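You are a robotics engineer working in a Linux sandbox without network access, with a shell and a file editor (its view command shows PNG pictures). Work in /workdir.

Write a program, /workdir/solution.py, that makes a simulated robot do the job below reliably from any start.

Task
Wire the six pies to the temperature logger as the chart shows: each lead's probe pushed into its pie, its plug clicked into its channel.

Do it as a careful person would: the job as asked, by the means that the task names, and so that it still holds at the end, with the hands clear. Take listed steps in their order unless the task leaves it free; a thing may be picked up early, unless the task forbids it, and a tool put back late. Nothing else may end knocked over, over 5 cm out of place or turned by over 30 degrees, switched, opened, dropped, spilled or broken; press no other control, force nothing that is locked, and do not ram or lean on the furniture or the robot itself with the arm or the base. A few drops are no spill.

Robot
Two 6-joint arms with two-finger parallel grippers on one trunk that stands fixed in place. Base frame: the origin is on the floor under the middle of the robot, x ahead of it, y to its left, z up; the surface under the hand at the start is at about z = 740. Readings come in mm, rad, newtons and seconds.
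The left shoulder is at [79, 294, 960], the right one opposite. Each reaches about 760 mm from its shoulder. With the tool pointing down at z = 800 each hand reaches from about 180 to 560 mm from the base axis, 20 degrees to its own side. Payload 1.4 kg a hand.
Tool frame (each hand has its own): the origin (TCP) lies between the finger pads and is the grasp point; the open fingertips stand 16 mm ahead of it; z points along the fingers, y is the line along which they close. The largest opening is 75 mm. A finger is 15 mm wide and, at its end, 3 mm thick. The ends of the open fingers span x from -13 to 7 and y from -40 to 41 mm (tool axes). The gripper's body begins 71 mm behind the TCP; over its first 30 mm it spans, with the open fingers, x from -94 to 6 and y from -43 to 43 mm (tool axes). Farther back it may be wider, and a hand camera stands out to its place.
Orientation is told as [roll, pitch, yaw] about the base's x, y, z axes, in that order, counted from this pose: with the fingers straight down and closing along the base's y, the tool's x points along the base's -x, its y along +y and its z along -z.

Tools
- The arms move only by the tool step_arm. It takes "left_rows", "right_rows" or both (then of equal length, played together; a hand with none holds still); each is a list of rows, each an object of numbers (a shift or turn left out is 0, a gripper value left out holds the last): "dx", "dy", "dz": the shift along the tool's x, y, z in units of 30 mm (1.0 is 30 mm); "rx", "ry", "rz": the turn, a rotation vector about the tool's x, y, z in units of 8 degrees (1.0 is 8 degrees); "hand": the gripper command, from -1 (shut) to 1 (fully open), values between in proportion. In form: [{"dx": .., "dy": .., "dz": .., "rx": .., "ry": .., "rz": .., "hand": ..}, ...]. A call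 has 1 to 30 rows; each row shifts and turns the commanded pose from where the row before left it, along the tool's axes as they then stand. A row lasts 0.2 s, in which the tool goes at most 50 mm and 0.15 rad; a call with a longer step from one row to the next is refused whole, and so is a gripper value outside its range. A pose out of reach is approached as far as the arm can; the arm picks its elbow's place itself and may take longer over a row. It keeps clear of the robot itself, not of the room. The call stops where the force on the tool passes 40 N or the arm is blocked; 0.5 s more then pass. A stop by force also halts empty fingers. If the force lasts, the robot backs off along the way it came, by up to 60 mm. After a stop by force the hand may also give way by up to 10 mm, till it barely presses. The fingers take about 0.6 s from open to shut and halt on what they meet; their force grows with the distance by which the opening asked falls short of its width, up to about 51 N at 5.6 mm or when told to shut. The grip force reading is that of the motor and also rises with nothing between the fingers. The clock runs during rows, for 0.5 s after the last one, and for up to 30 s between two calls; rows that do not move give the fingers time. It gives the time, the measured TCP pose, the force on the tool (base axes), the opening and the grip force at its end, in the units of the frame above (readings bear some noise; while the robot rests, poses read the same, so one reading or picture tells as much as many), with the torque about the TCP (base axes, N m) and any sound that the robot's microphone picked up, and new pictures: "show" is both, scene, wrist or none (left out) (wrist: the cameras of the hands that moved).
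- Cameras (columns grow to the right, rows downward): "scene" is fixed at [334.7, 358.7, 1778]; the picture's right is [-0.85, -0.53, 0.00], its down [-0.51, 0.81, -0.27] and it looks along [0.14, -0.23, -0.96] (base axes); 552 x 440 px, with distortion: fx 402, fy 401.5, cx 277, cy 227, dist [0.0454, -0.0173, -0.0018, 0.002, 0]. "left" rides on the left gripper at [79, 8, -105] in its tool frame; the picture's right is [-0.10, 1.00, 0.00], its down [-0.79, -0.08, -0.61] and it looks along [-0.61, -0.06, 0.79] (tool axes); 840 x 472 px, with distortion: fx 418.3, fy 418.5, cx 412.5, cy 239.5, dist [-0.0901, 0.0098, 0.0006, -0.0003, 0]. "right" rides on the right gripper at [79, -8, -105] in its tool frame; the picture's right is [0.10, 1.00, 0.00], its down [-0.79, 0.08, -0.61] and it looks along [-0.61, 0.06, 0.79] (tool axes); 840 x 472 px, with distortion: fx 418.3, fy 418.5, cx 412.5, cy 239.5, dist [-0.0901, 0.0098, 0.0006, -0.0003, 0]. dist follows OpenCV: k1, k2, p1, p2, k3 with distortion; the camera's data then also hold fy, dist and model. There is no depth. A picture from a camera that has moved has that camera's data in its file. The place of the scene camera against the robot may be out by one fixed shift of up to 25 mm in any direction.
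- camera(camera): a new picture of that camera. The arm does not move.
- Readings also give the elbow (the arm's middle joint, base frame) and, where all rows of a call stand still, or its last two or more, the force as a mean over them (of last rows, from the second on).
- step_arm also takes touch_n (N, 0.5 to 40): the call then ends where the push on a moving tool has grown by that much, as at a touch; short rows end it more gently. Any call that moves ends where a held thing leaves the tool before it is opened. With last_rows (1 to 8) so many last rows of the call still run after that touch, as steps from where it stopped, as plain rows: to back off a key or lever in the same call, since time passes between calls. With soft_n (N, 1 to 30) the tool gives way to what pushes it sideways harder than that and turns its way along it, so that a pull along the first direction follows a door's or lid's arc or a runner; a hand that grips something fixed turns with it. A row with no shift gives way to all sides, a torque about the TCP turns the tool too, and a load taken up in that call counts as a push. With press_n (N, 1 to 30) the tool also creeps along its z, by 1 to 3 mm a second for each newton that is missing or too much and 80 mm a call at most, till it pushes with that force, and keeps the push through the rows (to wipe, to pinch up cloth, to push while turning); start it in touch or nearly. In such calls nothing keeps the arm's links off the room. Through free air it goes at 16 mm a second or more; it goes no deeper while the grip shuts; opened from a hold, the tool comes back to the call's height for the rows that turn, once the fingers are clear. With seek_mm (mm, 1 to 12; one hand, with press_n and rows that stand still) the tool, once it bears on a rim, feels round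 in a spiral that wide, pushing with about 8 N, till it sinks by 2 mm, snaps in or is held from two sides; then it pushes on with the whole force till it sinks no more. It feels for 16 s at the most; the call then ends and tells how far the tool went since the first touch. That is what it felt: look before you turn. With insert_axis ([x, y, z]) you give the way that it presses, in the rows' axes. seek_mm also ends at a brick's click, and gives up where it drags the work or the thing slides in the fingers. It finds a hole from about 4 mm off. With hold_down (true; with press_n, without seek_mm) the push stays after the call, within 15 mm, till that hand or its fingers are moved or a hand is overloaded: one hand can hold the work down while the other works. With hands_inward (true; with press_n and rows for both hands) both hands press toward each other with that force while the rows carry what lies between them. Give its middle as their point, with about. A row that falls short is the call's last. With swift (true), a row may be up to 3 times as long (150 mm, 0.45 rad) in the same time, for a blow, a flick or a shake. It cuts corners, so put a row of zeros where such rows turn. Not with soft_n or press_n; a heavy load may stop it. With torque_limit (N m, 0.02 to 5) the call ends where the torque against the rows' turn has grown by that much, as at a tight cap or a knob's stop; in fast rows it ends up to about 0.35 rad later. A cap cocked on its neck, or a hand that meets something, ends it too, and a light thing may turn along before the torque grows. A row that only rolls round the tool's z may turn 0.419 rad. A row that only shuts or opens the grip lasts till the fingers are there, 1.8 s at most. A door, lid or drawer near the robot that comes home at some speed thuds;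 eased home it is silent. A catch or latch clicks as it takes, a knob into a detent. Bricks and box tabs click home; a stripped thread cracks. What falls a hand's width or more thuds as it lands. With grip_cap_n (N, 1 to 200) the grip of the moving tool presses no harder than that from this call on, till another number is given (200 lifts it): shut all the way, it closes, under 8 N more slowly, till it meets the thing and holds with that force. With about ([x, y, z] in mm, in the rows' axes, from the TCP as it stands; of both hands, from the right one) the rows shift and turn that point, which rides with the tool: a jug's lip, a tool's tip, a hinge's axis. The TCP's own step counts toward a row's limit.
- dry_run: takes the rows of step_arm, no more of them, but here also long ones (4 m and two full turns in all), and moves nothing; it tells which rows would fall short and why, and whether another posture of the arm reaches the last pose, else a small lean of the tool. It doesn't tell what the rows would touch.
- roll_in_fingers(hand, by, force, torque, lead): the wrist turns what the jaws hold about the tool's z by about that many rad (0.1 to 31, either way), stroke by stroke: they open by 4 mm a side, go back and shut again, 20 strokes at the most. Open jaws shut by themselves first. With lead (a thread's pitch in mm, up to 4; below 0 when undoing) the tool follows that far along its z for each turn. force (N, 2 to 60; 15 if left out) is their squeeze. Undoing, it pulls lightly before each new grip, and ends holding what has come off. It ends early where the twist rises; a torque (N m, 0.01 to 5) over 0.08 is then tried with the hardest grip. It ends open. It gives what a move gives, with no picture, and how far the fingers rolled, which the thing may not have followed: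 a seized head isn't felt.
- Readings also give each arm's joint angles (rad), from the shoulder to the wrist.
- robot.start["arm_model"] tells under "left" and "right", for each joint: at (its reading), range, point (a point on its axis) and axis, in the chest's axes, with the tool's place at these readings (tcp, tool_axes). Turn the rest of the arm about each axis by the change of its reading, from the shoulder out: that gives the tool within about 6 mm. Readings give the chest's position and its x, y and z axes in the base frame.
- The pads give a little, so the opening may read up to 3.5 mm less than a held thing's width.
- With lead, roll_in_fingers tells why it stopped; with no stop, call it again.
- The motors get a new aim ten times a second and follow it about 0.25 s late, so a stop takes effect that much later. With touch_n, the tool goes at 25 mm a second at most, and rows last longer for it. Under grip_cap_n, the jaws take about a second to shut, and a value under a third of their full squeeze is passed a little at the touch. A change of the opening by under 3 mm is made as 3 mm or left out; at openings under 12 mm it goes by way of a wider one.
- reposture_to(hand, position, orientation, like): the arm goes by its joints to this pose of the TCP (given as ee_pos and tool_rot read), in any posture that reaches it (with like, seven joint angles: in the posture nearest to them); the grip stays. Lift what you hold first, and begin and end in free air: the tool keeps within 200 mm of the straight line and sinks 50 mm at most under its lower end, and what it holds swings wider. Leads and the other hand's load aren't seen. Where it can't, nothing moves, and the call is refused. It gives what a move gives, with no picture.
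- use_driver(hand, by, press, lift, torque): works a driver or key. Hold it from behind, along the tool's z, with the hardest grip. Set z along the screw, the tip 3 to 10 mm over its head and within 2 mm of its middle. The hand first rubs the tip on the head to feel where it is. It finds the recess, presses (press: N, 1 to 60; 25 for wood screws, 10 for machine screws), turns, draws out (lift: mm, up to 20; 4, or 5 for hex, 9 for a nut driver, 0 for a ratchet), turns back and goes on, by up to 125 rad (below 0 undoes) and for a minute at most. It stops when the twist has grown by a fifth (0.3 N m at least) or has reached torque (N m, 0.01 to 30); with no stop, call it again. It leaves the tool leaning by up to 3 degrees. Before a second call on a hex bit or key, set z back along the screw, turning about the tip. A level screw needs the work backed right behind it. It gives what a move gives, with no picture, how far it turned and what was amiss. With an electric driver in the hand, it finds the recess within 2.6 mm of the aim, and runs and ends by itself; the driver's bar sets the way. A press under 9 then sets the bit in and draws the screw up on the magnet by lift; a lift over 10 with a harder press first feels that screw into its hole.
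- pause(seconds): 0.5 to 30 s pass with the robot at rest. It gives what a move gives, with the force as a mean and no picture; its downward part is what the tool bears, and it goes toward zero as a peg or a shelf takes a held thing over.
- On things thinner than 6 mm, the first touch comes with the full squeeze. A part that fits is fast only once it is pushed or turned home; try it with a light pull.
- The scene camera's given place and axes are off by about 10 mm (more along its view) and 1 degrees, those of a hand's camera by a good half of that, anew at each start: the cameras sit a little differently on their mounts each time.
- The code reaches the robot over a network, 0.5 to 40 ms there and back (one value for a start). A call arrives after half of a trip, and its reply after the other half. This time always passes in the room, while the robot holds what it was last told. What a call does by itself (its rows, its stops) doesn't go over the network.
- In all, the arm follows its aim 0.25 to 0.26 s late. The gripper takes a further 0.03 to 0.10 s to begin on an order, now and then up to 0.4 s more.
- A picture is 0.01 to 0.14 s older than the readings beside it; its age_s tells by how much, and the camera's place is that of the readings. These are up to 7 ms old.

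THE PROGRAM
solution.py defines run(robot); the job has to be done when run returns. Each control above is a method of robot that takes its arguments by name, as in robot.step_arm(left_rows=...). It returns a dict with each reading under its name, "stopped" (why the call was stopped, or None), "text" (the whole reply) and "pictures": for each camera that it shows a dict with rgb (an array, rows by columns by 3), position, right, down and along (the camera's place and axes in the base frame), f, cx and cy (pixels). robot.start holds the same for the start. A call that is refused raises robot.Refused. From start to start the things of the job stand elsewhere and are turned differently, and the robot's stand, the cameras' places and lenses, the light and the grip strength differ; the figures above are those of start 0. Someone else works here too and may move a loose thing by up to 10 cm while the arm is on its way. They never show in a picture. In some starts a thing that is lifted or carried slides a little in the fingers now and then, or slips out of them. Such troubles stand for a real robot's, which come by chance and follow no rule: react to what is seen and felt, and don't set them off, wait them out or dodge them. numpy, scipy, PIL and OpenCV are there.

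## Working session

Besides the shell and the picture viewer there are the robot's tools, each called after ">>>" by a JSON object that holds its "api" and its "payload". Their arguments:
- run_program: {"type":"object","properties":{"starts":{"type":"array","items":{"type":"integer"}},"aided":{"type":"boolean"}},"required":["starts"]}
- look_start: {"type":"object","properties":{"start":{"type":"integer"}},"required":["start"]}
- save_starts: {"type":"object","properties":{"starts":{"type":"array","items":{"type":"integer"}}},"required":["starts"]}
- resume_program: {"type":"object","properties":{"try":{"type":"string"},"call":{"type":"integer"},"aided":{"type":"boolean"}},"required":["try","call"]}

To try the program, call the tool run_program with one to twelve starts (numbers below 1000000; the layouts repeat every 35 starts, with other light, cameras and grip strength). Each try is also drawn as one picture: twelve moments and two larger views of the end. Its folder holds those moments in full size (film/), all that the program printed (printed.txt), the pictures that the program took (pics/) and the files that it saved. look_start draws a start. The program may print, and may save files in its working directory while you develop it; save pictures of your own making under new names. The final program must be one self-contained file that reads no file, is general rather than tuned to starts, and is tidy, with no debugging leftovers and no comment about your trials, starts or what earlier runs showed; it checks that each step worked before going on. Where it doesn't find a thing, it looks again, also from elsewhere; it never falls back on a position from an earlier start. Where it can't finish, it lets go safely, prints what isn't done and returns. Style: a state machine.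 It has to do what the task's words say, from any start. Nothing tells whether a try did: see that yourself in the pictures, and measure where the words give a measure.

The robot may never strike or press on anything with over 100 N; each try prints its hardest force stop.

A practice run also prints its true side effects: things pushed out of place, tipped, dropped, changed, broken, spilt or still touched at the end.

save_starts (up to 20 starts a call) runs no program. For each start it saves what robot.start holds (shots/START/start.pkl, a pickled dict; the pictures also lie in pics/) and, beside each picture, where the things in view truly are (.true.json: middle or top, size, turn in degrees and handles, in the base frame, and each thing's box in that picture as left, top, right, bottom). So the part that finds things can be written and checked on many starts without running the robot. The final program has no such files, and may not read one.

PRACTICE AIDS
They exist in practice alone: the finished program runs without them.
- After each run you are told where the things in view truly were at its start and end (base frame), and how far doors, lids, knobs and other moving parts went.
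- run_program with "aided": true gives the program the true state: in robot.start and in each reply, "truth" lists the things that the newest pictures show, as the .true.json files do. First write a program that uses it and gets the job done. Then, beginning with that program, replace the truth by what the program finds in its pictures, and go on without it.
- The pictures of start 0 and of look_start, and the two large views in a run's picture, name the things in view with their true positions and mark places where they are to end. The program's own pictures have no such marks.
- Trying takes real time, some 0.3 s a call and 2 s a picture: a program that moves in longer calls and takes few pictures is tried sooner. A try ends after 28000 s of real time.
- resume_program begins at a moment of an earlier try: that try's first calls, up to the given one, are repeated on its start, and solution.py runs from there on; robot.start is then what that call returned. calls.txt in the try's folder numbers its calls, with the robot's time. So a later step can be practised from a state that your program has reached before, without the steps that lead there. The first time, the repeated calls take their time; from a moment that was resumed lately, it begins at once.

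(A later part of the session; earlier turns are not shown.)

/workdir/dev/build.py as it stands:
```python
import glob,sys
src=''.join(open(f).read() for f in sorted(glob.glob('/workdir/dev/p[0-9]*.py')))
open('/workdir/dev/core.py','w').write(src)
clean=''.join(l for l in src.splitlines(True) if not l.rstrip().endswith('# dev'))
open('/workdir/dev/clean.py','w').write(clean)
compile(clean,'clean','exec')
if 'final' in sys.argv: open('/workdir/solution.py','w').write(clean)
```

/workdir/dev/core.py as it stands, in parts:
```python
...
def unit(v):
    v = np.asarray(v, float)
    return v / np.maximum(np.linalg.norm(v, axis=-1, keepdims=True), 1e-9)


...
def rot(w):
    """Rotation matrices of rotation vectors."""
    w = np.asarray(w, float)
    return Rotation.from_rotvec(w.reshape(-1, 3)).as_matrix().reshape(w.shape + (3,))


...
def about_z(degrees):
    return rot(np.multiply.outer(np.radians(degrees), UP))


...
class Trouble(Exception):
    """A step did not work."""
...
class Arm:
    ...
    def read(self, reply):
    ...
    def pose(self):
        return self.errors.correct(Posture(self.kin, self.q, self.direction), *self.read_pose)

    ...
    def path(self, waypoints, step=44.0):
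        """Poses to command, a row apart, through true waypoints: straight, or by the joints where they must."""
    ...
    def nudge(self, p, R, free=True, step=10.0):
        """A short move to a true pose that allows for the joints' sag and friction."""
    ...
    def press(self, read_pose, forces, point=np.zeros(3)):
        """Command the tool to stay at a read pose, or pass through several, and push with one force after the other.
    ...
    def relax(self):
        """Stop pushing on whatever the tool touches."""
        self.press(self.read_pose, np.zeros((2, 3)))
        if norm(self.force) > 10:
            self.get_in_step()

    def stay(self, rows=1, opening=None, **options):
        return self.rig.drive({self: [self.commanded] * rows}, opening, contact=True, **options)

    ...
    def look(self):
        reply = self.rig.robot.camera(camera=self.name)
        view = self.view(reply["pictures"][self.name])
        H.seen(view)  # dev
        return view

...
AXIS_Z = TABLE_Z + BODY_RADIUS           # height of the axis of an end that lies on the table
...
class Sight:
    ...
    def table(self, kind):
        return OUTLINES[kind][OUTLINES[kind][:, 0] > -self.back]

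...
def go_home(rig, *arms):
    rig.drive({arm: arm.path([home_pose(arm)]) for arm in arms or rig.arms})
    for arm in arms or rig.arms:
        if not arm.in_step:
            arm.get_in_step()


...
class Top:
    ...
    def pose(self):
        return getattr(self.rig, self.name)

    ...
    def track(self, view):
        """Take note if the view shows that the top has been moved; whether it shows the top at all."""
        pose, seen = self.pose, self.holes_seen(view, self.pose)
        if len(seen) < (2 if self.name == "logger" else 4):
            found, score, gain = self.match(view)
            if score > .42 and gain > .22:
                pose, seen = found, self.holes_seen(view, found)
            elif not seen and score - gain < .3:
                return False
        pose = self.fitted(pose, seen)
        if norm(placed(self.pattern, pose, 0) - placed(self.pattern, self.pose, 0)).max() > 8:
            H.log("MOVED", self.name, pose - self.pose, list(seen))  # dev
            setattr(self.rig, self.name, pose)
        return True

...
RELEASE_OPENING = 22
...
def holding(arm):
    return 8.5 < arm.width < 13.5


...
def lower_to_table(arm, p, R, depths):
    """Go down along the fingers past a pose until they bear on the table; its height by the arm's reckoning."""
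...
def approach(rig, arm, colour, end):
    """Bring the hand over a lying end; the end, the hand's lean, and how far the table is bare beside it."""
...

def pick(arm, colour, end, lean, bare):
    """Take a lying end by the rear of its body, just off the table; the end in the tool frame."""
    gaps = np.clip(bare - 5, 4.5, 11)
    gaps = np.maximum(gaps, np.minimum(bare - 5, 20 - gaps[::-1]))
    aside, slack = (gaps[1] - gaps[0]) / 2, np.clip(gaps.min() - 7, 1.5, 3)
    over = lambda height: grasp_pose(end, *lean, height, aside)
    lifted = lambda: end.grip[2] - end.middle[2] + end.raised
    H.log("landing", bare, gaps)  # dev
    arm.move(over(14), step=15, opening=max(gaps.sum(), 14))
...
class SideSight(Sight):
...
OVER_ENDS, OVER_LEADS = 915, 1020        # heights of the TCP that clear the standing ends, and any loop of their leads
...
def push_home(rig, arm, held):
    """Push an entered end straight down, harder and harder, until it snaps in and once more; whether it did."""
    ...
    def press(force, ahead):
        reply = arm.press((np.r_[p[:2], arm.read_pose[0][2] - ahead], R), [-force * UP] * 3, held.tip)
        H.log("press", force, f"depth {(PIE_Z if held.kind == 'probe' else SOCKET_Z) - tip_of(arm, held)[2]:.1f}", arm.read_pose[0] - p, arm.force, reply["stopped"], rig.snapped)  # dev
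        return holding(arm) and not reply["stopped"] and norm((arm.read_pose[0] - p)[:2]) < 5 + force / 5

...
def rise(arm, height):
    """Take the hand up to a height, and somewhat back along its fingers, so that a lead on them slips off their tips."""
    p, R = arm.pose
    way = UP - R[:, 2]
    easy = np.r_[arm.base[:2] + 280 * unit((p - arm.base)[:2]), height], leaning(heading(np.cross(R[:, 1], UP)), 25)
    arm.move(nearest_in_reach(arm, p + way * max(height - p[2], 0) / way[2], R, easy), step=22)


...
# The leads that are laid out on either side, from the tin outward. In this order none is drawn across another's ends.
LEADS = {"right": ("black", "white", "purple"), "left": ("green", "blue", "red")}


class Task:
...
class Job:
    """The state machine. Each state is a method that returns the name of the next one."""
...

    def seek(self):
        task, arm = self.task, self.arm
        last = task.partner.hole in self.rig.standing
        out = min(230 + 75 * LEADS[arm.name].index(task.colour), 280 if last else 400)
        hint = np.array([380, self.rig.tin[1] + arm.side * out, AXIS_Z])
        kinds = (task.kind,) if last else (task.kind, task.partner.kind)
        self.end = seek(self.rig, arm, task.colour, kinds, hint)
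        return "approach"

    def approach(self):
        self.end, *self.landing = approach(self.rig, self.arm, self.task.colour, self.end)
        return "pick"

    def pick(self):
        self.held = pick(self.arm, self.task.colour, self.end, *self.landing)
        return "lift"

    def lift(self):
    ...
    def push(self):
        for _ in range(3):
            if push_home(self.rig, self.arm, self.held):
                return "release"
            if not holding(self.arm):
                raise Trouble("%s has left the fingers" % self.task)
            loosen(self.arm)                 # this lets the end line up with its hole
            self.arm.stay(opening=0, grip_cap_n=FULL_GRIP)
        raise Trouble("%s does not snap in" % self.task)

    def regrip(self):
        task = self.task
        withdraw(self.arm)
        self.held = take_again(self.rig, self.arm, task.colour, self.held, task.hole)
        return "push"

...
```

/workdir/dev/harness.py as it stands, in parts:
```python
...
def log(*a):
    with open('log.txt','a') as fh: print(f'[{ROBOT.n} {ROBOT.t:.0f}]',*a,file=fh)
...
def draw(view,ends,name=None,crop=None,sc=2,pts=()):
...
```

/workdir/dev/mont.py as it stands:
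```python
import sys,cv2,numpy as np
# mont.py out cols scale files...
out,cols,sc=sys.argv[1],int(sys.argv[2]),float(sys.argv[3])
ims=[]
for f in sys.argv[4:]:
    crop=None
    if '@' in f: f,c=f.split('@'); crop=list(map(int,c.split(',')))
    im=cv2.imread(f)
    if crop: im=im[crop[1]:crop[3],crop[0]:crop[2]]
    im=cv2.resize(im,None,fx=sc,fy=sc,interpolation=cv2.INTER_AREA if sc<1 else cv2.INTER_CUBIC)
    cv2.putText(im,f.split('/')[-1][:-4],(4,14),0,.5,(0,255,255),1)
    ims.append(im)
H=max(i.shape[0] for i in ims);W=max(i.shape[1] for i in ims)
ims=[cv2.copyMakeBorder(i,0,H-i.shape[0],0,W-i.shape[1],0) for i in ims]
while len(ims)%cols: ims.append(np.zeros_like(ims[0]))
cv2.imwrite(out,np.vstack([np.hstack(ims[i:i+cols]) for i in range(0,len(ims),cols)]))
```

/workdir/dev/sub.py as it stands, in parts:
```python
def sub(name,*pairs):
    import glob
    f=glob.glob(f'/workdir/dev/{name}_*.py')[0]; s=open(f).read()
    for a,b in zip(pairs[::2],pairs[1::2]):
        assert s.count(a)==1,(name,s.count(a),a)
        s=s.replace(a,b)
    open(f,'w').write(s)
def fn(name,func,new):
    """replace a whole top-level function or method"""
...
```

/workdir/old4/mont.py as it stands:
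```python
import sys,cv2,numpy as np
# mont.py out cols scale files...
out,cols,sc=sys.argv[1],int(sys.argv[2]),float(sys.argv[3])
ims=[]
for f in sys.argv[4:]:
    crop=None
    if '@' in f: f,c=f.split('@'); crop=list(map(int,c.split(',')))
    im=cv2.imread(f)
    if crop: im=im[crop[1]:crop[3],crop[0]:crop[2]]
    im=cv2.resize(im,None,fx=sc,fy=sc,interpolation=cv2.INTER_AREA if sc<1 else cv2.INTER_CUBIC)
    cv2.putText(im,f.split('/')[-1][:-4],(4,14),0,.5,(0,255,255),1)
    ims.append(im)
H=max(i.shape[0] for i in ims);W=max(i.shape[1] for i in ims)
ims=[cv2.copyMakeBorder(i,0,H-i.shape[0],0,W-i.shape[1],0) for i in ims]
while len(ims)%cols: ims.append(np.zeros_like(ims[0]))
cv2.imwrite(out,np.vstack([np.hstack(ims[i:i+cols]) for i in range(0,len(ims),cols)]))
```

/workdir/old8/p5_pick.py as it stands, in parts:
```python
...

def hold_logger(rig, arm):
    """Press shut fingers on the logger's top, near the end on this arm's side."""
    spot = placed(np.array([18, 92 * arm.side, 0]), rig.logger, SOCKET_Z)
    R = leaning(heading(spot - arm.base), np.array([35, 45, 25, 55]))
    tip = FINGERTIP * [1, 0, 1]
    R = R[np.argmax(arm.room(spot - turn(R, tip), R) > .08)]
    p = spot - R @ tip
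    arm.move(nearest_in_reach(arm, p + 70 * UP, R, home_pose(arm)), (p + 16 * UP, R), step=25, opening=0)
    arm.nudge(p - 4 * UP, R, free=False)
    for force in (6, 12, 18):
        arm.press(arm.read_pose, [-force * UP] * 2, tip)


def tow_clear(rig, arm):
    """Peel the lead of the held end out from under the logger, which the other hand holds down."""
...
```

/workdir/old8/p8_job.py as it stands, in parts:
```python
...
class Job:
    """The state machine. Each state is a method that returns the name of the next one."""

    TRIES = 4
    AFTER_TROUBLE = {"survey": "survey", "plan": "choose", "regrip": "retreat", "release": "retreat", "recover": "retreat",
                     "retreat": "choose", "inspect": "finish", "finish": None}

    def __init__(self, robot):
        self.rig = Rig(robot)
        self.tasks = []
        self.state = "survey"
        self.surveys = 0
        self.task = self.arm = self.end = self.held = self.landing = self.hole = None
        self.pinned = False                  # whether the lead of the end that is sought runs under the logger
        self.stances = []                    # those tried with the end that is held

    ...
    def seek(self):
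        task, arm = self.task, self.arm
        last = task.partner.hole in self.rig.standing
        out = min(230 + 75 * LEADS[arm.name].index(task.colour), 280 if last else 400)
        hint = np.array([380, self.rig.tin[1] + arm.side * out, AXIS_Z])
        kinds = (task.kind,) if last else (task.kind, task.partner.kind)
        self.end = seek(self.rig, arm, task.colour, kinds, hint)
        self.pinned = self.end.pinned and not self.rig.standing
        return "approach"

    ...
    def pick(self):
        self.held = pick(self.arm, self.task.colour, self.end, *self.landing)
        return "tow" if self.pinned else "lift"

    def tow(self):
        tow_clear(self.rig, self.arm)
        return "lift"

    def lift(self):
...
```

```bash
cd /workdir && for k in 404 416 439 451; do echo $k; grep -e clasp -e MOVED -e TROUBLE runs/037_start$k/log.txt | cut -d' ' -f4- | tr -s ' ' | cut -c1-120 | awk 'NR>3'; done;  python3 dev/mont.py tmp/m.png 4 0.5 $(for k in 404 416 439 451; do ls runs/037_start$k/dbg/*{clasped,shifted}.png;  ls runs/037_start$k/dbg/*over.png | tail -1; ls runs/037_start$k/pics/*left.png | tail -1; done)
```

```text
404
17 0 [0. 0. 0.] 0.0 [ -3. -10.6 4.1] [-2.9 6.2 2.1] [ 2.3 15.6 -0.4] [ 1.1 -16.5 -2.2]
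17 5 [0. 0. 0.] 0.0 [ -2.2 -11. 6.3] [-3. 6. 1.7] [ 1.2 13.8 -4.9] [ 0.8 -15.8 0.1]
17 5 [-0.4 -0.4 4.9] 0.0 [ -2.2 -10.8 6.8] [-3. 6. 1.7] [ 1.4 13. -5.7] [ -0.3 -15.2 0.4]
17 5 [-0.8 -0.2 9.5] 0.0 [ -2.8 -10.4 10.4] [-3.1 6. 1.7] [ 0.6 13.3 -5.5] [ 0.1 -15.5 -0.6]
17 5 [-0.9 0.2 12.4] 0.0 [ -3.2 -10.7 12.8] [-3.1 6. 1.7] [ 0.8 12.9 -5.8] [ -0.5 -15.5 -0.3]
17 5 [-0.8 -0.1 14. ] -6.0 [ -2.8 -10.9 15.7] [-3.8 5.4 2.3] [ 1.3 13.7 -5.1] [ 1.5 -13.5 -0.8]
17 5 [-0.9 -0.3 14.2] -12.0 [ -2.7 -11. 15.8] [-6. 4.5 4. ] [-0.1 13.2 -4.9] [ 1.1 -12.4 -2.1]
17 5 [-1. -0.4 14.4] -18.0 [ -2.7 -11.1 15.8] [-11.8 3.8 6. ] [ 1. 14. -4.1] [ -0.4 -10.5 -1.6]
17 5 [-1.2 -0.5 14.5] -24.0 [ -2.7 -11.1 15.9] [-15.4 3.4 7.8] [ 1.5 14.4 -4.8] [ -0.1 -11.2 0. ]
17 5 [-1.3 -0.5 14.6] -30.0 [ -2.7 -11.1 15.9] [-19.5 2.9 9.8] [ 1.6 13.3 -5.1] [ 0.2 -9.6 -0.3]
17 5 [-1.5 -0.5 14.7] -36.0 [ -2. -11.6 18.4] [-21.5 2. 12.3] [ 1.6 12.3 -5.7] [-1.3 -7.6 -0.4]
17 5 [-2. -1. 13.6] -42.0 [ -0.4 -14.8 20.7] [-22.5 -1.6 13.5] [ 2. 12.1 -5.1] [-1.2 -7.5 0.8]
17 5 [-3.3 -4.2 11.3] -48.0 [ -0.2 -19.1 21.8] [-23.1 -6.4 15. ] [ 3.1 13. -5.5] [-0.6 -6.6 0.3]
17 5 [-4.6 -8.5 8.4] -54.0 [ 0.2 -25. 23.5] [-24.3 -12. 14.9] [ 2.8 12.2 -4.8] [-1.2 -5.6 0.3]
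17 5 [ -6.1 -14.4 4.7] -60.0 [ 0.2 -30.9 23.9] [-24.1 -17.8 14.2] [ 0.2 12.6 -3.8] [-2.4 -5.9 1. ]
17 5 [ -7.6 -20.3 0.8] -66.0 [ 1.2 -36.2 24.6] [-25. -22.5 14.5] [ 1.5 12.5 -3.3] [-1.5 -6.3 -0.3]
17 5 [ -9.6 -25.6 -3.4] -72.0 [ 1.9 -42.2 24.4] [-25.8 -28.3 14.4] [-1.7 13.3 -0.6] [-4.1 -5.3 1. ]
17 2.5 [ -4.8 -29.3 -1.7] -29.317501163178974 [ 2.6 -42.4 23.6] [ -9.9 -25.5 -0.8] [-1. 15.2 1.7] [ -0.7 -16.9 1.5]
17 0 [ -0. -29.3 -0. ] -29.317501163178974 [ 3.4 -42.4 22.2] [ -9.9 -25.6 -0.9] [-2.7 14.8 4.2] [ 0. -18.2 -0.2]
10.2 0 [ -0. -29.3 -0. ] -29.317501163178974 [ 4.4 -39.7 19.2] [ -8.7 -27.4 -2.1] [-1.3 9. 4.5] [ -1.2 -11.2 0. ]
4.25 0 [ -0. -29.3 -0. ] -29.317501163178974 [ 2.2 -37.3 6.7] [ -5.3 -29.3 -3.1] [-3.2 3.3 2.7] [ 0.9 -4. -0.8]
-1.7000000000000002 0 [ -0. -29.3 -0. ] -29.317501163178974 [ 0.1 -24. -5.7] [ 0.3 -35.7 -4.7] [-1.2 -0.1 0.5] [-1.3 0. 
logger [ 5.3 1.9 -4.4] [1, 2, 3, 4, 5]
416
17 0 [0. 0. 0.] 0.0 [-1.3 -8.8 3.3] [-1.8 5.3 1.5] [ 1. 15.5 -0.3] [ -3.8 -16.6 -0.4]
17 5 [0. 0. 0.] 0.0 [-0.8 -8.2 5.7] [-1.8 5.1 1.4] [-2.4 15.8 -4.9] [ -1.9 -16.2 -0.1]
17 5 [-0.2 0.6 4.8] 0.0 [-1.1 -8.5 6.7] [-1.8 5.1 1.4] [ 1.3 14.7 -6. ] [ -0.2 -17.7 -1. ]
17 5 [-0.3 0.3 9.1] 0.0 [-1.4 -8.4 6.5] [-1.8 5.1 1.4] [-0.3 15. -6.4] [ 0. -16.8 -1.5]
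17 5 [-0.3 0.4 13.5] 0.0 [-1.6 -8.4 9.1] [-1.8 5.1 1.4] [ 7.3 12.9 -8.4] [ -0.5 -15.8 -1. ]
17 5 [-0.1 0.4 16.6] 0.0 [-2.3 -8.3 8.9] [-1.8 5.1 1.4] [ 1.1 14.4 -7.3] [ -0.6 -16.4 -1.6]
17 5 [ 0.4 0.5 19.8] 0.0 [-2.4 -8.4 10.1] [-1.8 5.1 1.4] [ 1. 14.6 -7.1] [ 0. -15.9 -1.5]
17 5 [ 0.9 0.4 22.4] 0.0 [-2.5 -8.8 12.4] [-1.8 5. 1.3] [ 1.7 15. -7.1] [ -0.2 -17.2 -1.4]
17 5 [ 1.5 -0. 23.9] -6.0 [-1.6 -9.2 14.4] [-1.9 3.9 1.2] [ 1.3 13.7 -6.6] [ -0.3 -13.6 -0.7]
17 5 [ 1.7 -0.4 24.3] -12.0 [-1.4 -9.7 15.9] [-2.1 3.3 1.5] [ 1.1 14.9 -7.6] [ 1.2 -12.5 -2.5]
17 5 [ 1.7 -0.9 24. ] -18.0 [-1.5 -9.8 16. ] [-4.4 2.6 2.9] [ 1.4 15. -6.3] [ -0.4 -11.4 -1.4]
17 5 [ 1.8 -1. 23.7] -24.0 [ -1.6 -10.3 16.2] [-7.4 1.2 4.9] [ 1.7 13.9 -6.4] [ -0.3 -10.5 -1.2]
17 5 [ 1.9 -1.5 23.2] -30.0 [ -1.5 -13.2 17.3] [-10.3 -1.6 5.3] [ 2.3 13.5 -6.6] [-0.6 -9.7 -1.3]
17 5 [ 2. -4.4 22.2] -36.0 [ 0.6 -16.9 21. ] [-14.8 -5.1 6.5] [ 2.5 13.4 -5.8] [ -0.2 -10.2 -0.9]
17 5 [ 0.9 -8. 19.4] -42.0 [ 6.2 -22. 25.8] [-18.1 -8.5 6.4] [ 4.6 13.1 -5.3] [-0.9 -9. -0.1]
17 2.5 [ 0.5 -13. 9.7] -12.984247569261484 [ 5.3 -21.5 16.1] [-15.3 -5.3 1.4] [ 3.3 14.6 -2.1] [ -3.5 -16.6 0.3]
17 0 [ 0. -13. 0.] -12.984247569261484 [ 4.7 -21.2 14. ] [-15.3 -5.4 1.4] [ 2. 15.8 5.3] [ -2.2 -16.7 0. ]
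10.2 0 [ 0. -13. 0.] -12.984247569261484 [ 5. -17.5 11.5] [-13.4 -7. -0.6] [ 1.1 11.5 5.5] [ 0.3 -12.9 0.3]
4.25 0 [ 0. -13. 0.] -12.984247569261484 [ 5.3 -14.3 9.5] [-10.4 -9. -1.9] [3.6 2.5 0.4] [ 1.7 -3.8 -1.4]
-1.7000000000000002 0 [ 0. -13. 0.] -12.984247569261484 [-0.8 -4.8 -9.3] [ -1.6 -17.5 -3.9] [-0.8 -0.1 0.4] [-1.2 0.4 -0
logger [ 2.6 -7.2 -3.9] [1, 2, 3, 4, 5]
439
23 0 [0. 0. 0.] 0.0 [-2.9 -7.6 2.1] [-1.9 6. 2.1] [ 1.1 21. -1.2] [ 0.1 -21.1 0.5]
23 5 [0. 0. 0.] 0.0 [-2.5 -7.8 5. ] [-1.9 5.9 2.1] [ 0.3 19.9 -3.9] [ 0.2 -21. 0.9]
23 5 [-0.2 -0.2 4.6] 0.0 [-2.6 -7.7 6.8] [-1.9 5.9 2.1] [ 1.3 19.5 -4.7] [ 1.1 -21. 0.5]
23 5 [-0.3 -0.1 8.2] 0.0 [-2.1 -7.9 11.7] [-1.9 6. 2.1] [ 1.8 19.4 -4.2] [ -0.6 -21.4 -1.8]
23 5 [-0.7 -0.3 9.4] -6.0 [-2.1 -7.7 12.8] [-2.3 5.4 2.1] [ 0.4 20.2 -4.7] [ 1. -17.6 -1.3]
23 5 [-1.1 -0.1 10. ] -12.0 [-1.5 -8.2 14.7] [-3.5 4.7 3.5] [ 0.6 20.3 -4.3] [ 1.2 -17.4 -1.5]
23 5 [-1.8 -0.6 9.7] -18.0 [-1.3 -8.6 15.3] [-6.4 3.6 5.6] [ 0.8 18.6 -3.7] [ 1.3 -15.5 -0.6]
23 5 [-2.6 -1. 9.1] -24.0 [-0.9 -9.2 16. ] [-11.5 2.7 7.9] [ 2.3 19.3 -5.6] [ 0.5 -15.1 -1.7]
23 5 [-3.6 -1.6 8.2] -30.0 [ 0.3 -10.8 17.6] [-13.7 0.6 7.9] [ 2.7 19.5 -3.9] [ 0.2 -15.5 -0.9]
23 5 [-5.2 -3.2 6.4] -36.0 [ 1.9 -12.4 18.7] [-23. -0.5 9.6] [ 3. 19. -4.6] [ -2.2 -14.9 -1.5]
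23 5 [-7.6 -4.8 4.1] -42.0 [ 3.2 -13.9 19.9] [-26.5 -2.2 11.3] [ 3.8 19.8 -4.8] [ 1.8 -13.3 -2.5]
23 5 [-10.7 -6.3 1.2] -48.0 [ 3.6 -16.4 21.4] [-29.9 -4.5 12.5] [ 3. 18.5 -3.6] [ -1.8 -13.3 0.7]
23 5 [-13.9 -8.8 -2.4] -54.0 [ 3. -19.2 21.7] [-29.9 -7.4 14. ] [ 4.2 18.3 -4.2] [ -1.7 -12.8 0. ]
23 5 [-16.9 -11.6 -6.2] -60.0 [ 2.1 -22.9 21.6] [-31.5 -11.1 14.8] [ 4.2 18.1 -2.1] [ -2.6 -11.1 0.1]
23 5 [-19.3 -15.3 -10. ] -66.0 [ 1.3 -27.6 21.6] [-33.3 -15.4 14.7] [ 3.4 19. -2. ] [ -6.1 -11.3 1.5]
23 5 [-21.4 -20. -13.7] -72.0 [ 1.2 -32.6 21.9] [-32.9 -20.6 15.4] [ 3.2 17.9 -1.4] [ -1.3 -11.5 0. ]
23 5 [-23.4 -25. -17.6] -78.0 [ 1.3 -36.8 21.8] [-33.6 -24.3 15.7] [ 2.8 19.3 -0.9] [ -2.3 -10.5 -0.2]
23 5 [-25.5 -29.2 -21.5] -84.0 [ 1.5 -42.9 21.8] [-34.7 -29.8 16. ] [ 2.6 20.1 0.4] [ -2.9 -11.5 0.3]
23 2.5 [-12.8 -29.7 -10.7] -29.66479949391281 [ 2.9 -42. 21. ] [-17.2 -26.7 -3.4] [-3.6 19.8 2.3] [ -3.6 -25.9 1.5]
23 0 [ -0. -29.7 -0. ] -29.66479949391281 [ 4. -42.1 20.8] [-17.2 -26.7 -3.4] [ 0.2 19.7 2.4] [ -2.3 -26.6 2. ]
13.799999999999999 0 [ -0. -29.7 -0. ] -29.66479949391281 [ 5.6 -39.2 18.3] [-16.4 -29.1 -4.4] [-0.4 11.2 1.5] [ -2.1 -1
5.75 0 [ -0. -29.7 -0. ] -29.66479949391281 [ 5.3 -36.6 11.4] [-11.8 -31.9 -6.4] [ 2.3 4.7 -1.3] [-2.6 -7.9 0.3]
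-2.3000000000000003 0 [ -0. -29.7 -0. ] -29.66479949391281 [ 5.5 -25.3 -0.7] [ -0.9 -38.5 -6.4] [-1.4 0. 1.2] [-0.3 -0.2
logger [-0.2 2.9 -6.1] [1, 2, 3, 4]
451
23 0 [0. 0. 0.] 0.0 [ -1.7 -10.7 4.4] [-2.9 8.8 2.3] [ 3. 20. -2.5] [ -0.9 -19.9 -1.2]
23 5 [0. 0. 0.] 0.0 [ -0.9 -10.6 6.4] [-2.9 8.7 2.1] [-1.8 21.9 -3.3] [ 0.1 -20.1 -1.7]
23 5 [-0.4 0.1 5. ] 0.0 [ -0.5 -10.6 11.2] [-2.9 8.7 2.2] [ 1.6 20. -4.1] [ -1.1 -19.8 -0.6]
23 5 [-1. 0.1 7.6] 0.0 [ 0. -10.4 14.8] [-2.9 8.7 2.2] [ 1.6 20.6 -4. ] [ 0. -19.8 -1.3]
23 5 [-1.8 0.4 8.4] -6.0 [ 0.6 -10.6 17.3] [-3.3 7.8 2.1] [ 1.3 20.2 -3.8] [ -1.7 -17.4 -1.4]
23 5 [-3. 0.2 8. ] -12.0 [ 0.8 -11.1 18.4] [-5.3 7.4 3.6] [ 3.8 20.6 -3.7] [ -0.3 -16.9 -1.3]
23 5 [-4.2 -0.3 7. ] -18.0 [ 0.8 -11.4 18.4] [-7.6 6.5 5.4] [ 3.2 20. -3.6] [ -1. -17.4 -1.1]
23 5 [-5.5 -0.6 6. ] -24.0 [ 0.9 -11.5 19.5] [-11.6 5.9 6.7] [ 3.4 19.9 -3.8] [ -0.5 -16.1 -0.3]
23 5 [-6.8 -0.7 4.4] -30.0 [ 0.8 -12.1 19.7] [-15.8 5. 8.2] [ 4.2 20. -3.5] [ -1.7 -15.1 -0.6]
23 5 [-8.1 -1.3 2.8] -36.0 [ 1.5 -14.6 22.1] [-17.8 2.7 7.8] [ 4.7 19.3 -3.9] [ -1. -14.8 -1.4]
23 5 [-9.8 -3.8 -0.1] -42.0 [ 2. -15.4 21.9] [-24.2 2.5 10.6] [ 4. 20.7 -3.8] [ -1.8 -14.6 0.6]
23 5 [-11.7 -4.6 -2.8] -48.0 [ 2.5 -17.3 22.5] [-25.6 0.6 13.2] [ 4.2 19.1 -3.2] [ -1.3 -13.1 0.4]
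23 5 [-13.9 -6.5 -5.9] -54.0 [ 2.3 -18.6 22.4] [-27.9 -1. 15.3] [ 4. 18.9 -3. ] [ -2.4 -12.9 1.1]
23 5 [-16. -7.8 -8.9] -60.0 [ 1.7 -23.4 23.1] [-28.8 -6. 16. ] [ 4.5 18.7 -2.5] [ -4.7 -12.1 0.5]
23 5 [-17.9 -12.6 -12.2] -66.0 [ 0.8 -29.3 24.3] [-30. -11.3 16.5] [ 5.9 18.5 -2.1] [ -0.6 -11.5 -0.3]
23 5 [-19.5 -18.5 -16.2] -72.0 [ 0.2 -35. 24. ] [-31.2 -16.5 15.7] [ 4.7 18.8 -3.2] [ -3.4 -11.7 0.3]
23 2.5 [ -9.8 -20.4 -8.1] -20.39630976021607 [ 1.3 -34.7 23.6] [-15.1 -13.7 -0.5] [ 3.6 19.2 -1.9] [ -3.2 -24.2 0.9]
23 0 [ -0. -20.4 -0. ] -20.39630976021607 [ 2.4 -34.7 22.3] [-15.1 -13.5 -0.5] [ 0.4 20.6 1.9] [ -3.2 -23.9 1.3]
13.799999999999999 0 [ -0. -20.4 -0. ] -20.39630976021607 [ 3.2 -30.7 19.6] [-13.9 -16.5 -1.7] [ 1.1 11.9 2.5] [ -3.2 -1
5.75 0 [ -0. -20.4 -0. ] -20.39630976021607 [ 3.1 -26.7 14.2] [ -9. -19.3 -3.7] [0.2 4.1 1.5] [-1.7 -5.8 0.2]
-2.3000000000000003 0 [ -0. -20.4 -0. ] -20.39630976021607 [ 3.3 -14.8 1.5] [ -0.3 -29.4 -6.2] [-3.1 0.3 1.8] [-0.9 1.3 
logger [ -1.2 -19.8 -4. ] [0, 1, 3, 4, 5]
```

View /workdir/tmp/m.png

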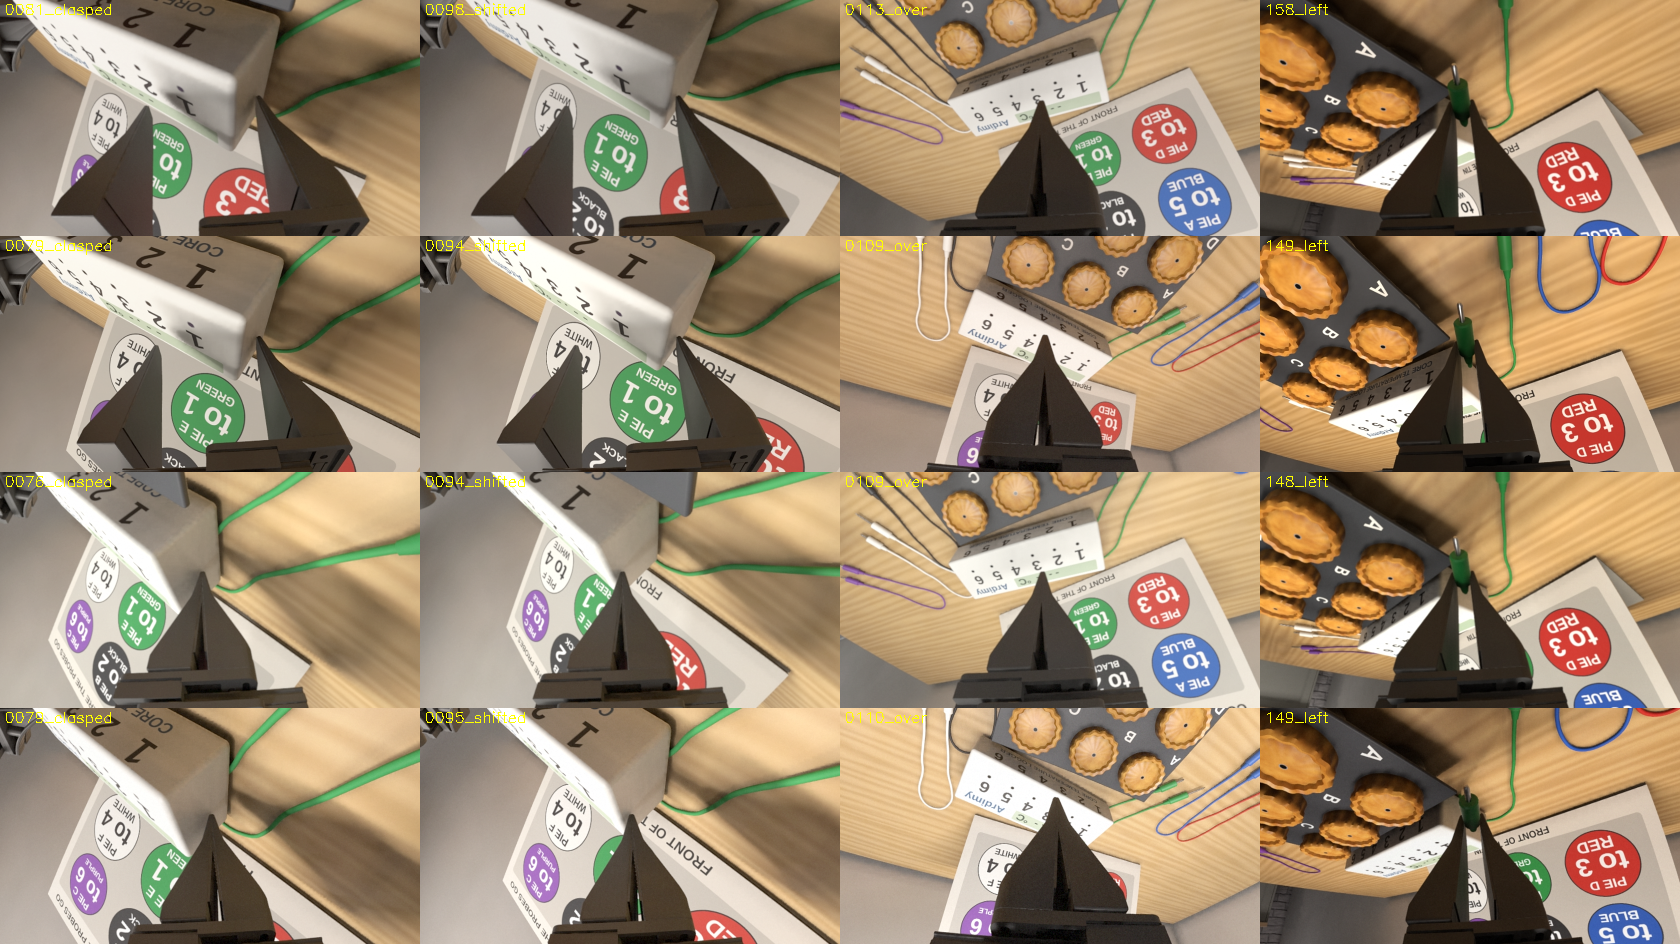

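```bash
cd /workdir && cp old8/p5_pick.py old8/p8_job.py dev/ && cat > tmp/e.py <<'E'
import sys,re; sys.path.insert(0,'/workdir/dev')
from sub import *
f='/workdir/dev/p5_pick.py'; s=open(f).read()
s=s[:s.index('def hold_logger')]+s[s.index('def pick('):]
s=s.replace('pinned','hooked'); open(f,'w').write(s)
open('/workdir/dev/p7_insert.py','a').write('''

def tip_logger(rig, arm, held, flat, forces):
    """Pull a plug that is fast in the logger toward the robot, so that the logger's rear comes off the table.

    flat is the read pose at which it stands flat. The forces follow each other until it has tipped far enough."""
    back, leftward, _ = about_z(rig.logger[2]).T
    moved = lambda: (flat[0] - arm.read_pose[0]) @ back
    for force in forces:
        tipped = rot(-leftward * np.clip(moved() - 2, 0, 15) / 70) @ flat[1]
        arm.press((flat[0], tipped), [-force * back] * 2, held.grip)
        H.log("tip", force, arm.read_pose[0] - flat[0], arm.force, arm.width)  # dev
        if force > forces[0] and moved() > 13 or not holding(arm):
            break


def tow(arm, way):
    """Draw the held end along just over the table, unless its lead holds it back; whether it came."""
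    p, R = arm.pose
    for distance in range(30, 121, 30):
        arm.nudge(p + distance * way, R, free=False)
        H.log("tow", distance, arm.pose[0] - p, arm.force)  # dev
        if (arm.pose[0] - p) @ way < distance - 15:
            return False
    return True
''')
sub('p8','''"plan": "choose", "regrip": "retreat", "release": "retreat", "recover": "retreat",
                     "retreat": "choose",''','''"plan": "choose", "take_hooked": "lay_down", "unhook": "lay_down",
                     "lay_down": "release", "regrip": "retreat", "release": "retreat", "recover": "retreat",
                     "retreat": "choose",''',
'''        self.pinned = False                  # whether the lead of the end that is sought runs under the logger
''','''        self.hooked = None                   # a task whose lead is caught under the logger
''',
'''        self.pinned = self.end.pinned and not self.rig.standing
''','',
'''        return "tow" if self.pinned else "lift"

    def tow(self):
        tow_clear(self.rig, self.arm)
        return "lift"
''','''        return "lift"
''',
'''            if push_home(self.rig, self.arm, self.held):
                return "release"
''','''            if push_home(self.rig, self.arm, self.held):
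                return "take_hooked" if self.hooked and self.task.hole in MIDDLE_SOCKETS else "release"
''',
'''    def regrip(self):''','''    def take_hooked(self):
        """While one hand keeps hold of a plug in the logger, the other takes an end of the lead that is caught."""
        rig, task = self.rig, self.hooked
        if task.arm is self.arm:
            return "release"
        self.end, *landing = approach(rig, task.arm, task.colour, self.find(task))
        pick(task.arm, task.colour, self.end, *landing)
        return "unhook"

    def unhook(self):
        flat = self.arm.read_pose
        try:
            tip_logger(self.rig, self.arm, self.held, flat, range(2, 15))
            H.draw(self.hooked.arm.look(), [], "tipped", sc=1)  # dev
            if not tow(self.hooked.arm, unit(self.end.axis * [1, 1, 0])):
                raise Trouble("the %s lead does not come out from under the logger" % self.hooked.colour)
        finally:
            H.draw(self.hooked.arm.look(), [], "towed", sc=1)  # dev
            tip_logger(self.rig, self.arm, self.held, flat, (7, 5, 3, 1, 0))
        return "lay_down"

    def lay_down(self):
        arm, self.hooked = self.hooked.arm, None
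        arm.relax()
        if holding(arm):
            lower_to_table(arm, *arm.pose, (12, 18, 24, 30))
            arm.relax()
            arm.stay(2, opening=RELEASE_OPENING)
        rise(arm, OVER_ENDS)
        go_home(self.rig, arm)
        return "release"

    def regrip(self):''',
'''LEADS = {"right": ("black", "white", "purple"), "left": ("green", "blue", "red")}
''','''LEADS = {"right": ("black", "white", "purple"), "left": ("green", "blue", "red")}
MIDDLE_SOCKETS = (8, 9)          # among the holes: channels 3 and 4
''')
fn('p8','plan','''
    def find(self, task):
        """Look for a task's end on the table, first where its lead is laid out."""
        arm, last = task.arm, task.partner.hole in self.rig.standing
        out = min(230 + 75 * LEADS[arm.name].index(task.colour), 280 if last else 400)
        hint = np.array([380, self.rig.tin[1] + arm.side * out, AXIS_Z])
        return seek(self.rig, arm, task.colour, (task.kind,) if last else (task.kind, task.partner.kind), hint)

    def plan(self):
        """See whether the logger stands on the left lead that lies next to it."""
        task = next(task for task in self.tasks if task.arm is self.rig.left)
        self.arm = task.arm
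        self.hooked = task if self.find(task).hooked else None
        return "choose"
''')
fn('p8','seek','''
    def seek(self):
        self.end = self.find(self.task)
        return "approach"
''')
# a shift by a whole pitch along the row must not pass for none
sub('p4','''        if len(seen) < (2 if self.name == "logger" else 4):
''','''        if not {0, 5} <= set(seen):          # else it might have moved by just the holes' spacing
''')
E
python3 tmp/e.py && python3 dev/build.py && cat > solution.py <<'E'
import sys,os; sys.path.insert(0,'/workdir/dev')
import core
from core import *
import harness as H
H.STOP=lambda job: job.state=='choose' and (len(job.rig.standing)>=3 or sum(t.failures for t in job.tasks)>=2)
_plan=Job.plan
def plan(self):
    self.tasks.sort(key=lambda t:(str(t)!='the white plug',t.colour!='green')); return _plan(self)
Job.plan=plan
E
```

```text
(no output)
```

>>> {"api": "run_program", "payload": {"starts": [404,416,439,451], "aided": true}}

```text
start 404: the program ran to its end; ended at 281 s after 313 calls; force stops 0; side effects: none; picture: runs/038_start404/film.png
truly, at the start (base frame, mm): red lead middle [385.0, 367.0, 743.0]; red probe middle [267.0, 433.0, 746.0], turned -111.0 degrees; red plug middle [260.0, 395.0, 746.0], turned -111.0 degrees; blue lead middle [402.0, 318.0, 744.0]; blue probe middle [272.0, 345.0, 746.0], turned -102.0 degrees; blue plug middle [275.0, 313.0, 746.0], turned -94.0 degrees; green lead middle [487.0, 126.0, 743.0]; green probe middle [390.0, 218.0, 746.0], turned -125.0 degrees; green plug middle [373.0, 184.0, 746.0], turned -125.0 degrees; black lead middle [388.0, -177.0, 743.0]; black probe middle [254.0, -187.0, 746.0], turned -77.0 degrees; black plug middle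 [268.0, -222.0, 746.0], turned -77.0 degrees; white lead middle [452.0, -241.0, 743.0]; white probe middle [321.0, -270.0, 746.0], turned -69.0 degrees; white plug middle [340.0, -304.0, 746.0], turned -69.0 degrees; purple lead middle [465.0, -354.0, 743.0]
truly, at the end (base frame, mm): red lead middle [385.0, 367.0, 743.0]; blue lead middle [402.0, 318.0, 744.0]; green lead middle [444.0, 128.0, 763.0]; green probe middle [565.0, 221.0, 746.0], turned 179.0 degrees; black lead middle [388.0, -177.0, 743.0]; black probe middle [254.0, -187.0, 746.0], turned -77.0 degrees; black plug middle [268.0, -222.0, 746.0], turned -77.0 degrees; white lead middle [482.0, -113.0, 782.0]; white probe middle [335.0, -228.0, 746.0], turned 129.0 degrees; white plug middle [460.0, -31.0, 807.0], turned -68.0 degrees; purple lead middle [465.0, -354.0, 743.0]; purple probe middle [350.0, -423.0, 746.0], turned -51.0 degrees; purple plug middle [379.0, -448.0, 746.0], turned -51.0 degrees; pie tin middle [328.0, -1.0, 766.0], turned -92.0 degrees; temperature logger middle [477.0, -11.0, 768.0], turned -86.0 degrees
unhook: the green lead does not come out from under the logger
swing: the held green plug is not seen from the side
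swing: the held green plug is not seen from the side
not done: the green plug, the green probe, the black probe, the black plug, the white probe, the purple plug, the purple probe, the blue probe, the blue plug, the red probe, the red plug

start 416: the program ran to its end; ended at 297 s after 344 calls; force stops 5, the hardest at 44 N; side effects: none; picture: runs/038_start416/film.png
truly, at the start (base frame, mm): red lead middle [446.0, 317.0, 743.0]; red probe middle [325.0, 382.0, 746.0], turned -112.0 degrees; red plug middle [324.0, 343.0, 746.0], turned -107.0 degrees; blue lead middle [449.0, 243.0, 743.0]; blue probe middle [320.0, 282.0, 746.0], turned -101.0 degrees; blue plug middle [322.0, 244.0, 746.0], turned -95.0 degrees; green lead middle [540.0, 118.0, 743.0]; green probe middle [430.0, 195.0, 746.0], turned -116.0 degrees; green plug middle [419.0, 158.0, 746.0], turned -116.0 degrees; black lead middle [447.0, -178.0, 743.0]; black probe middle [313.0, -186.0, 746.0], turned -78.0 degrees; black plug middle [327.0, -222.0, 746.0], turned -78.0 degrees; white lead middle [578.0, -228.0, 743.0]; white probe middle [445.0, -215.0, 746.0], turned -87.0 degrees; white plug middle [453.0, -252.0, 746.0], turned -87.0 degrees; purple lead middle [443.0, -416.0, 743.0]
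truly, at the end (base frame, mm): red lead middle [446.0, 317.0, 743.0]; red probe middle [325.0, 382.0, 746.0], turned -112.0 degrees; red plug middle [324.0, 343.0, 746.0], turned -107.0 degrees; blue lead middle [449.0, 243.0, 743.0]; blue probe middle [320.0, 283.0, 746.0], turned -101.0 degrees; blue plug middle [322.0, 244.0, 746.0], turned -95.0 degrees; green lead middle [491.0, 119.0, 757.0]; green probe middle [472.0, 205.0, 746.0], turned -119.0 degrees; green plug middle [331.0, 120.0, 746.0], turned 55.0 degrees; black lead middle [446.0, -179.0, 743.0]; black probe middle [310.0, -187.0, 746.0], turned -80.0 degrees; black plug middle [327.0, -222.0, 746.0], turned -78.0 degrees; white lead middle [564.0, -115.0, 786.0]; white probe middle [430.0, -218.0, 746.0], turned 120.0 degrees; white plug middle [511.0, -45.0, 808.0], turned -67.0 degrees; purple lead middle [443.0, -416.0, 743.0]
unhook: the green lead does not come out from under the logger
swing: the held green plug is not seen from the side
pick: the fingers did not close on the green plug alone
not done: the green plug, the green probe, the black probe, the black plug, the white probe, the purple plug, the purple probe, the blue probe, the blue plug, the red probe, the red plug

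start 439: the program ran to its end; ended at 279 s after 304 calls; force stops 0; side effects: none; picture: runs/038_start439/film.png
truly, at the start (base frame, mm): red lead middle [385.0, 367.0, 743.0]; red probe middle [267.0, 433.0, 746.0], turned -111.0 degrees; red plug middle [260.0, 395.0, 746.0], turned -111.0 degrees; blue lead middle [402.0, 318.0, 744.0]; blue probe middle [272.0, 345.0, 746.0], turned -102.0 degrees; blue plug middle [275.0, 313.0, 746.0], turned -94.0 degrees; green lead middle [487.0, 126.0, 743.0]; green probe middle [390.0, 218.0, 746.0], turned -125.0 degrees; green plug middle [373.0, 184.0, 746.0], turned -125.0 degrees; black lead middle [388.0, -177.0, 743.0]; black probe middle [254.0, -187.0, 746.0], turned -77.0 degrees; black plug middle [268.0, -222.0, 746.0], turned -77.0 degrees; white lead middle [452.0, -241.0, 743.0]; white probe middle [321.0, -270.0, 746.0], turned -69.0 degrees; white plug middle [340.0, -304.0, 746.0], turned -69.0 degrees; purple lead middle [465.0, -354.0, 743.0]
truly, at the end (base frame, mm): red lead middle [385.0, 367.0, 743.0]; red probe middle [267.0, 433.0, 746.0], turned -111.0 degrees; red plug middle [260.0, 395.0, 746.0], turned -111.0 degrees; blue lead middle [402.0, 318.0, 744.0]; blue probe middle [272.0, 345.0, 746.0], turned -102.0 degrees; blue plug middle [275.0, 313.0, 746.0], turned -94.0 degrees; green lead middle [446.0, 130.0, 762.0]; green probe middle [516.0, 243.0, 746.0], turned -160.0 degrees; black lead middle [388.0, -177.0, 743.0]; black probe middle [254.0, -187.0, 746.0], turned -77.0 degrees; black plug middle [269.0, -222.0, 746.0], turned -77.0 degrees; white lead middle [481.0, -113.0, 782.0]; white probe middle [335.0, -227.0, 746.0], turned 129.0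 degrees; white plug middle [460.0, -31.0, 807.0], turned -68.0 degrees; purple lead middle [465.0, -354.0, 743.0]; purple probe middle [350.0, -423.0, 746.0], turned -51.0 degrees
unhook: the green lead does not come out from under the logger
swing: the held green plug is not seen from the side
swing: the held green plug is not seen from the side
not done: the green plug, the green probe, the black probe, the black plug, the white probe, the purple plug, the purple probe, the blue probe, the blue plug, the red probe, the red plug

start 451: the program ran to its end; ended at 264 s after 299 calls; force stops 0; side effects: none; picture: runs/038_start451/film.png
truly, at the start (base frame, mm): red lead middle [446.0, 317.0, 743.0]; red probe middle [325.0, 382.0, 746.0], turned -112.0 degrees; red plug middle [324.0, 342.0, 746.0], turned -107.0 degrees; blue lead middle [449.0, 243.0, 743.0]; blue probe middle [320.0, 282.0, 746.0], turned -101.0 degrees; blue plug middle [322.0, 244.0, 746.0], turned -95.0 degrees; green lead middle [540.0, 118.0, 743.0]; green probe middle [430.0, 195.0, 746.0], turned -116.0 degrees; green plug middle [419.0, 158.0, 746.0], turned -116.0 degrees; black lead middle [447.0, -178.0, 743.0]; black probe middle [313.0, -186.0, 746.0], turned -78.0 degrees; black plug middle [327.0, -222.0, 746.0], turned -78.0 degrees; white lead middle [578.0, -228.0, 743.0]; white probe middle [445.0, -215.0, 746.0], turned -87.0 degrees; white plug middle [452.0, -253.0, 746.0], turned -87.0 degrees; purple lead middle [443.0, -416.0, 743.0]
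truly, at the end (base frame, mm): red lead middle [446.0, 317.0, 743.0]; red probe middle [325.0, 382.0, 746.0], turned -112.0 degrees; red plug middle [324.0, 342.0, 746.0], turned -107.0 degrees; blue lead middle [449.0, 243.0, 743.0]; blue probe middle [320.0, 282.0, 746.0], turned -101.0 degrees; blue plug middle [322.0, 244.0, 746.0], turned -95.0 degrees; green lead middle [518.0, 157.0, 751.0]; green probe middle [467.0, 206.0, 746.0], turned -120.0 degrees; green plug middle [408.0, 231.0, 749.0], turned -49.0 degrees; black lead middle [446.0, -180.0, 743.0]; black probe middle [310.0, -187.0, 746.0], turned -79.0 degrees; black plug middle [327.0, -222.0, 746.0], turned -78.0 degrees; white lead middle [562.0, -118.0, 786.0]; white probe middle [426.0, -218.0, 746.0], turned 117.0 degrees; white plug middle [511.0, -46.0, 808.0], turned -70.0 degrees; purple lead middle [443.0, -416.0, 743.0]
unhook: the green lead does not come out from under the logger
swing: the held green plug is not seen from the side
swing: the held green plug is not seen from the side
not done: the green plug, the green probe, the black probe, the black plug, the white probe, the purple plug, the purple probe, the blue probe, the blue plug, the red probe, the red plug
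```

```bash
cd /workdir; for k in 404 416 ; do echo $k; grep -e "] tip" -e "] tow" -e MOVED -e TROUBLE -e match runs/038_start$k/log.txt | cut -d' ' -f3- | tr -s ' ' | cut -c1-120 ; done;  python3 dev/mont.py tmp/m.png 4 0.5 $(for k in 404 416 439 451; do ls runs/038_start$k/dbg/*{tipped,towed}.png; done)
```

```text
404
tip 2 [-1. -0.1 -0.5] [-1.6 -2.1 0.1] 10.4
tip 3 [-1.3 0.2 -0.3] [3.7 0.1 2.6] 10.4
tip 4 [-1.8 0.4 -0.2] [ 3.9 -1.3 -0.4] 10.4
tip 5 [-2.1 0.3 -0.6] [ 3.3 -0.5 1.9] 10.4
tip 6 [-2.3 0.3 -0.7] [ 0.7 -1.8 1. ] 10.4
tip 7 [-2.6 0.6 -0.6] [ 4.9 -1.3 2.2] 10.4
tip 8 [-3.4 0.6 -0.7] [ 5.2 -1. 1.7] 10.4
tip 9 [-4.6 0.3 -1.4] [ 6.1 -0.8 2.5] 10.4
tip 10 [-5.4 0.4 -1.3] [ 7.8 -1.7 2.5] 10.4
tip 11 [-6.6 0.4 -1.5] [ 7.8 -1.7 1.9] 10.4
tip 12 [-7.3 0.3 -1.7] [ 9.1 -1.2 3.8] 10.4
tip 13 [-7.6 0.2 -1.8] [ 9.9 -0.8 3.4] 10.4
tip 14 [-8. 0.6 -1.9] [12.2 0.1 1.4] 10.4
tow 30 [-15.6 11.3 2.4] [ 1.8 -0.6 -1.6]
tow 60 [-35. 24.9 3. ] [-0.1 -1.1 0.3]
tip 7 [-5. 1.1 -0.8] [ 5.9 -1.1 2.8] 10.4
tip 5 [-3. 0.7 -0.8] [ 2. -1.1 0.7] 10.4
tip 3 [-1.1 0.6 -0.3] [-1.4 -0.8 0.8] 10.4
tip 1 [ 0.2 -0.2 0.1] [ 0. -0.4 -1. ] 10.4
tip 0 [ 1.4 -1.3 0.2] [-0.7 0. 1.5] 10.4
TROUBLE the green lead does not come out from under the logger
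TROUBLE the held green plug is not seen from the side
match logger [-10.4 -1.1 6. ] 0.77 here 0.22
MOVED logger [-11.5 -1.2 5.4] [0, 1, 2, 4, 5]
TROUBLE the held green plug is not seen from the side
416
tip 2 [-1.6 1. -0.2] [ 0.5 -0.8 1.9] 10.5
tip 3 [-1.9 1.1 -0.1] [ 0.7 -0.6 2.9] 10.5
tip 4 [-2.6 1.2 -0.5] [ 1.4 -2.3 3.4] 10.5
tip 5 [-3. 1.4 -0.6] [ 4.4 -0.9 4.6] 10.5
tip 6 [-4. 1.3 -0.8] [ 6. -0.7 4.2] 10.5
tip 7 [-5.6 1.3 -0.8] [ 6.2 -0.5 3.6] 10.5
tip 8 [-6.3 1.3 -1.5] [ 5.9 -1.4 4.5] 10.5
tip 9 [-7.1 1.3 -1.8] [ 6.4 -0.9 3.5] 10.5
tip 10 [-7.8 1.2 -2. ] [ 6.7 -1.5 3.8] 10.5
tip 11 [-8.5 1.2 -2. ] [ 9.1 -0.6 3.9] 10.5
tip 12 [-9.1 1.1 -2.4] [ 9.2 -0.6 4. ] 10.5
tip 13 [-10.2 1.2 -2.5] [ 9.2 -2. 2.7] 10.5
tip 14 [-10.5 1.2 -2.7] [10.8 -0.8 4.7] 10.5
tow 30 [-3.8 1.2 -0.1] [ 7.3 -3.3 -1.5]
tip 7 [-7.6 1.3 -1.9] [ 3.1 -1.1 3.4] 10.5
tip 5 [-5.6 1.7 -1.2] [ 1. -1.4 2.3] 10.5
tip 3 [-3.7 1.5 -0.6] [1.6 0.5 3.3] 10.5
tip 1 [-1.9 0.3 -0.4] [-2.1 -2.6 1.4] 10.5
tip 0 [-0.4 0.1 0.6] [2. 1.2 1.6] 10.5
TROUBLE the green lead does not come out from under the logger
TROUBLE the held green plug is not seen from the side
match logger [-18.2 0.6 9. ] 0.74 here 0.17
MOVED logger [-18.5 0.5 10. ] [0, 1, 2, 4, 5]
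TROUBLE the fingers did not close on the green plug alone
```

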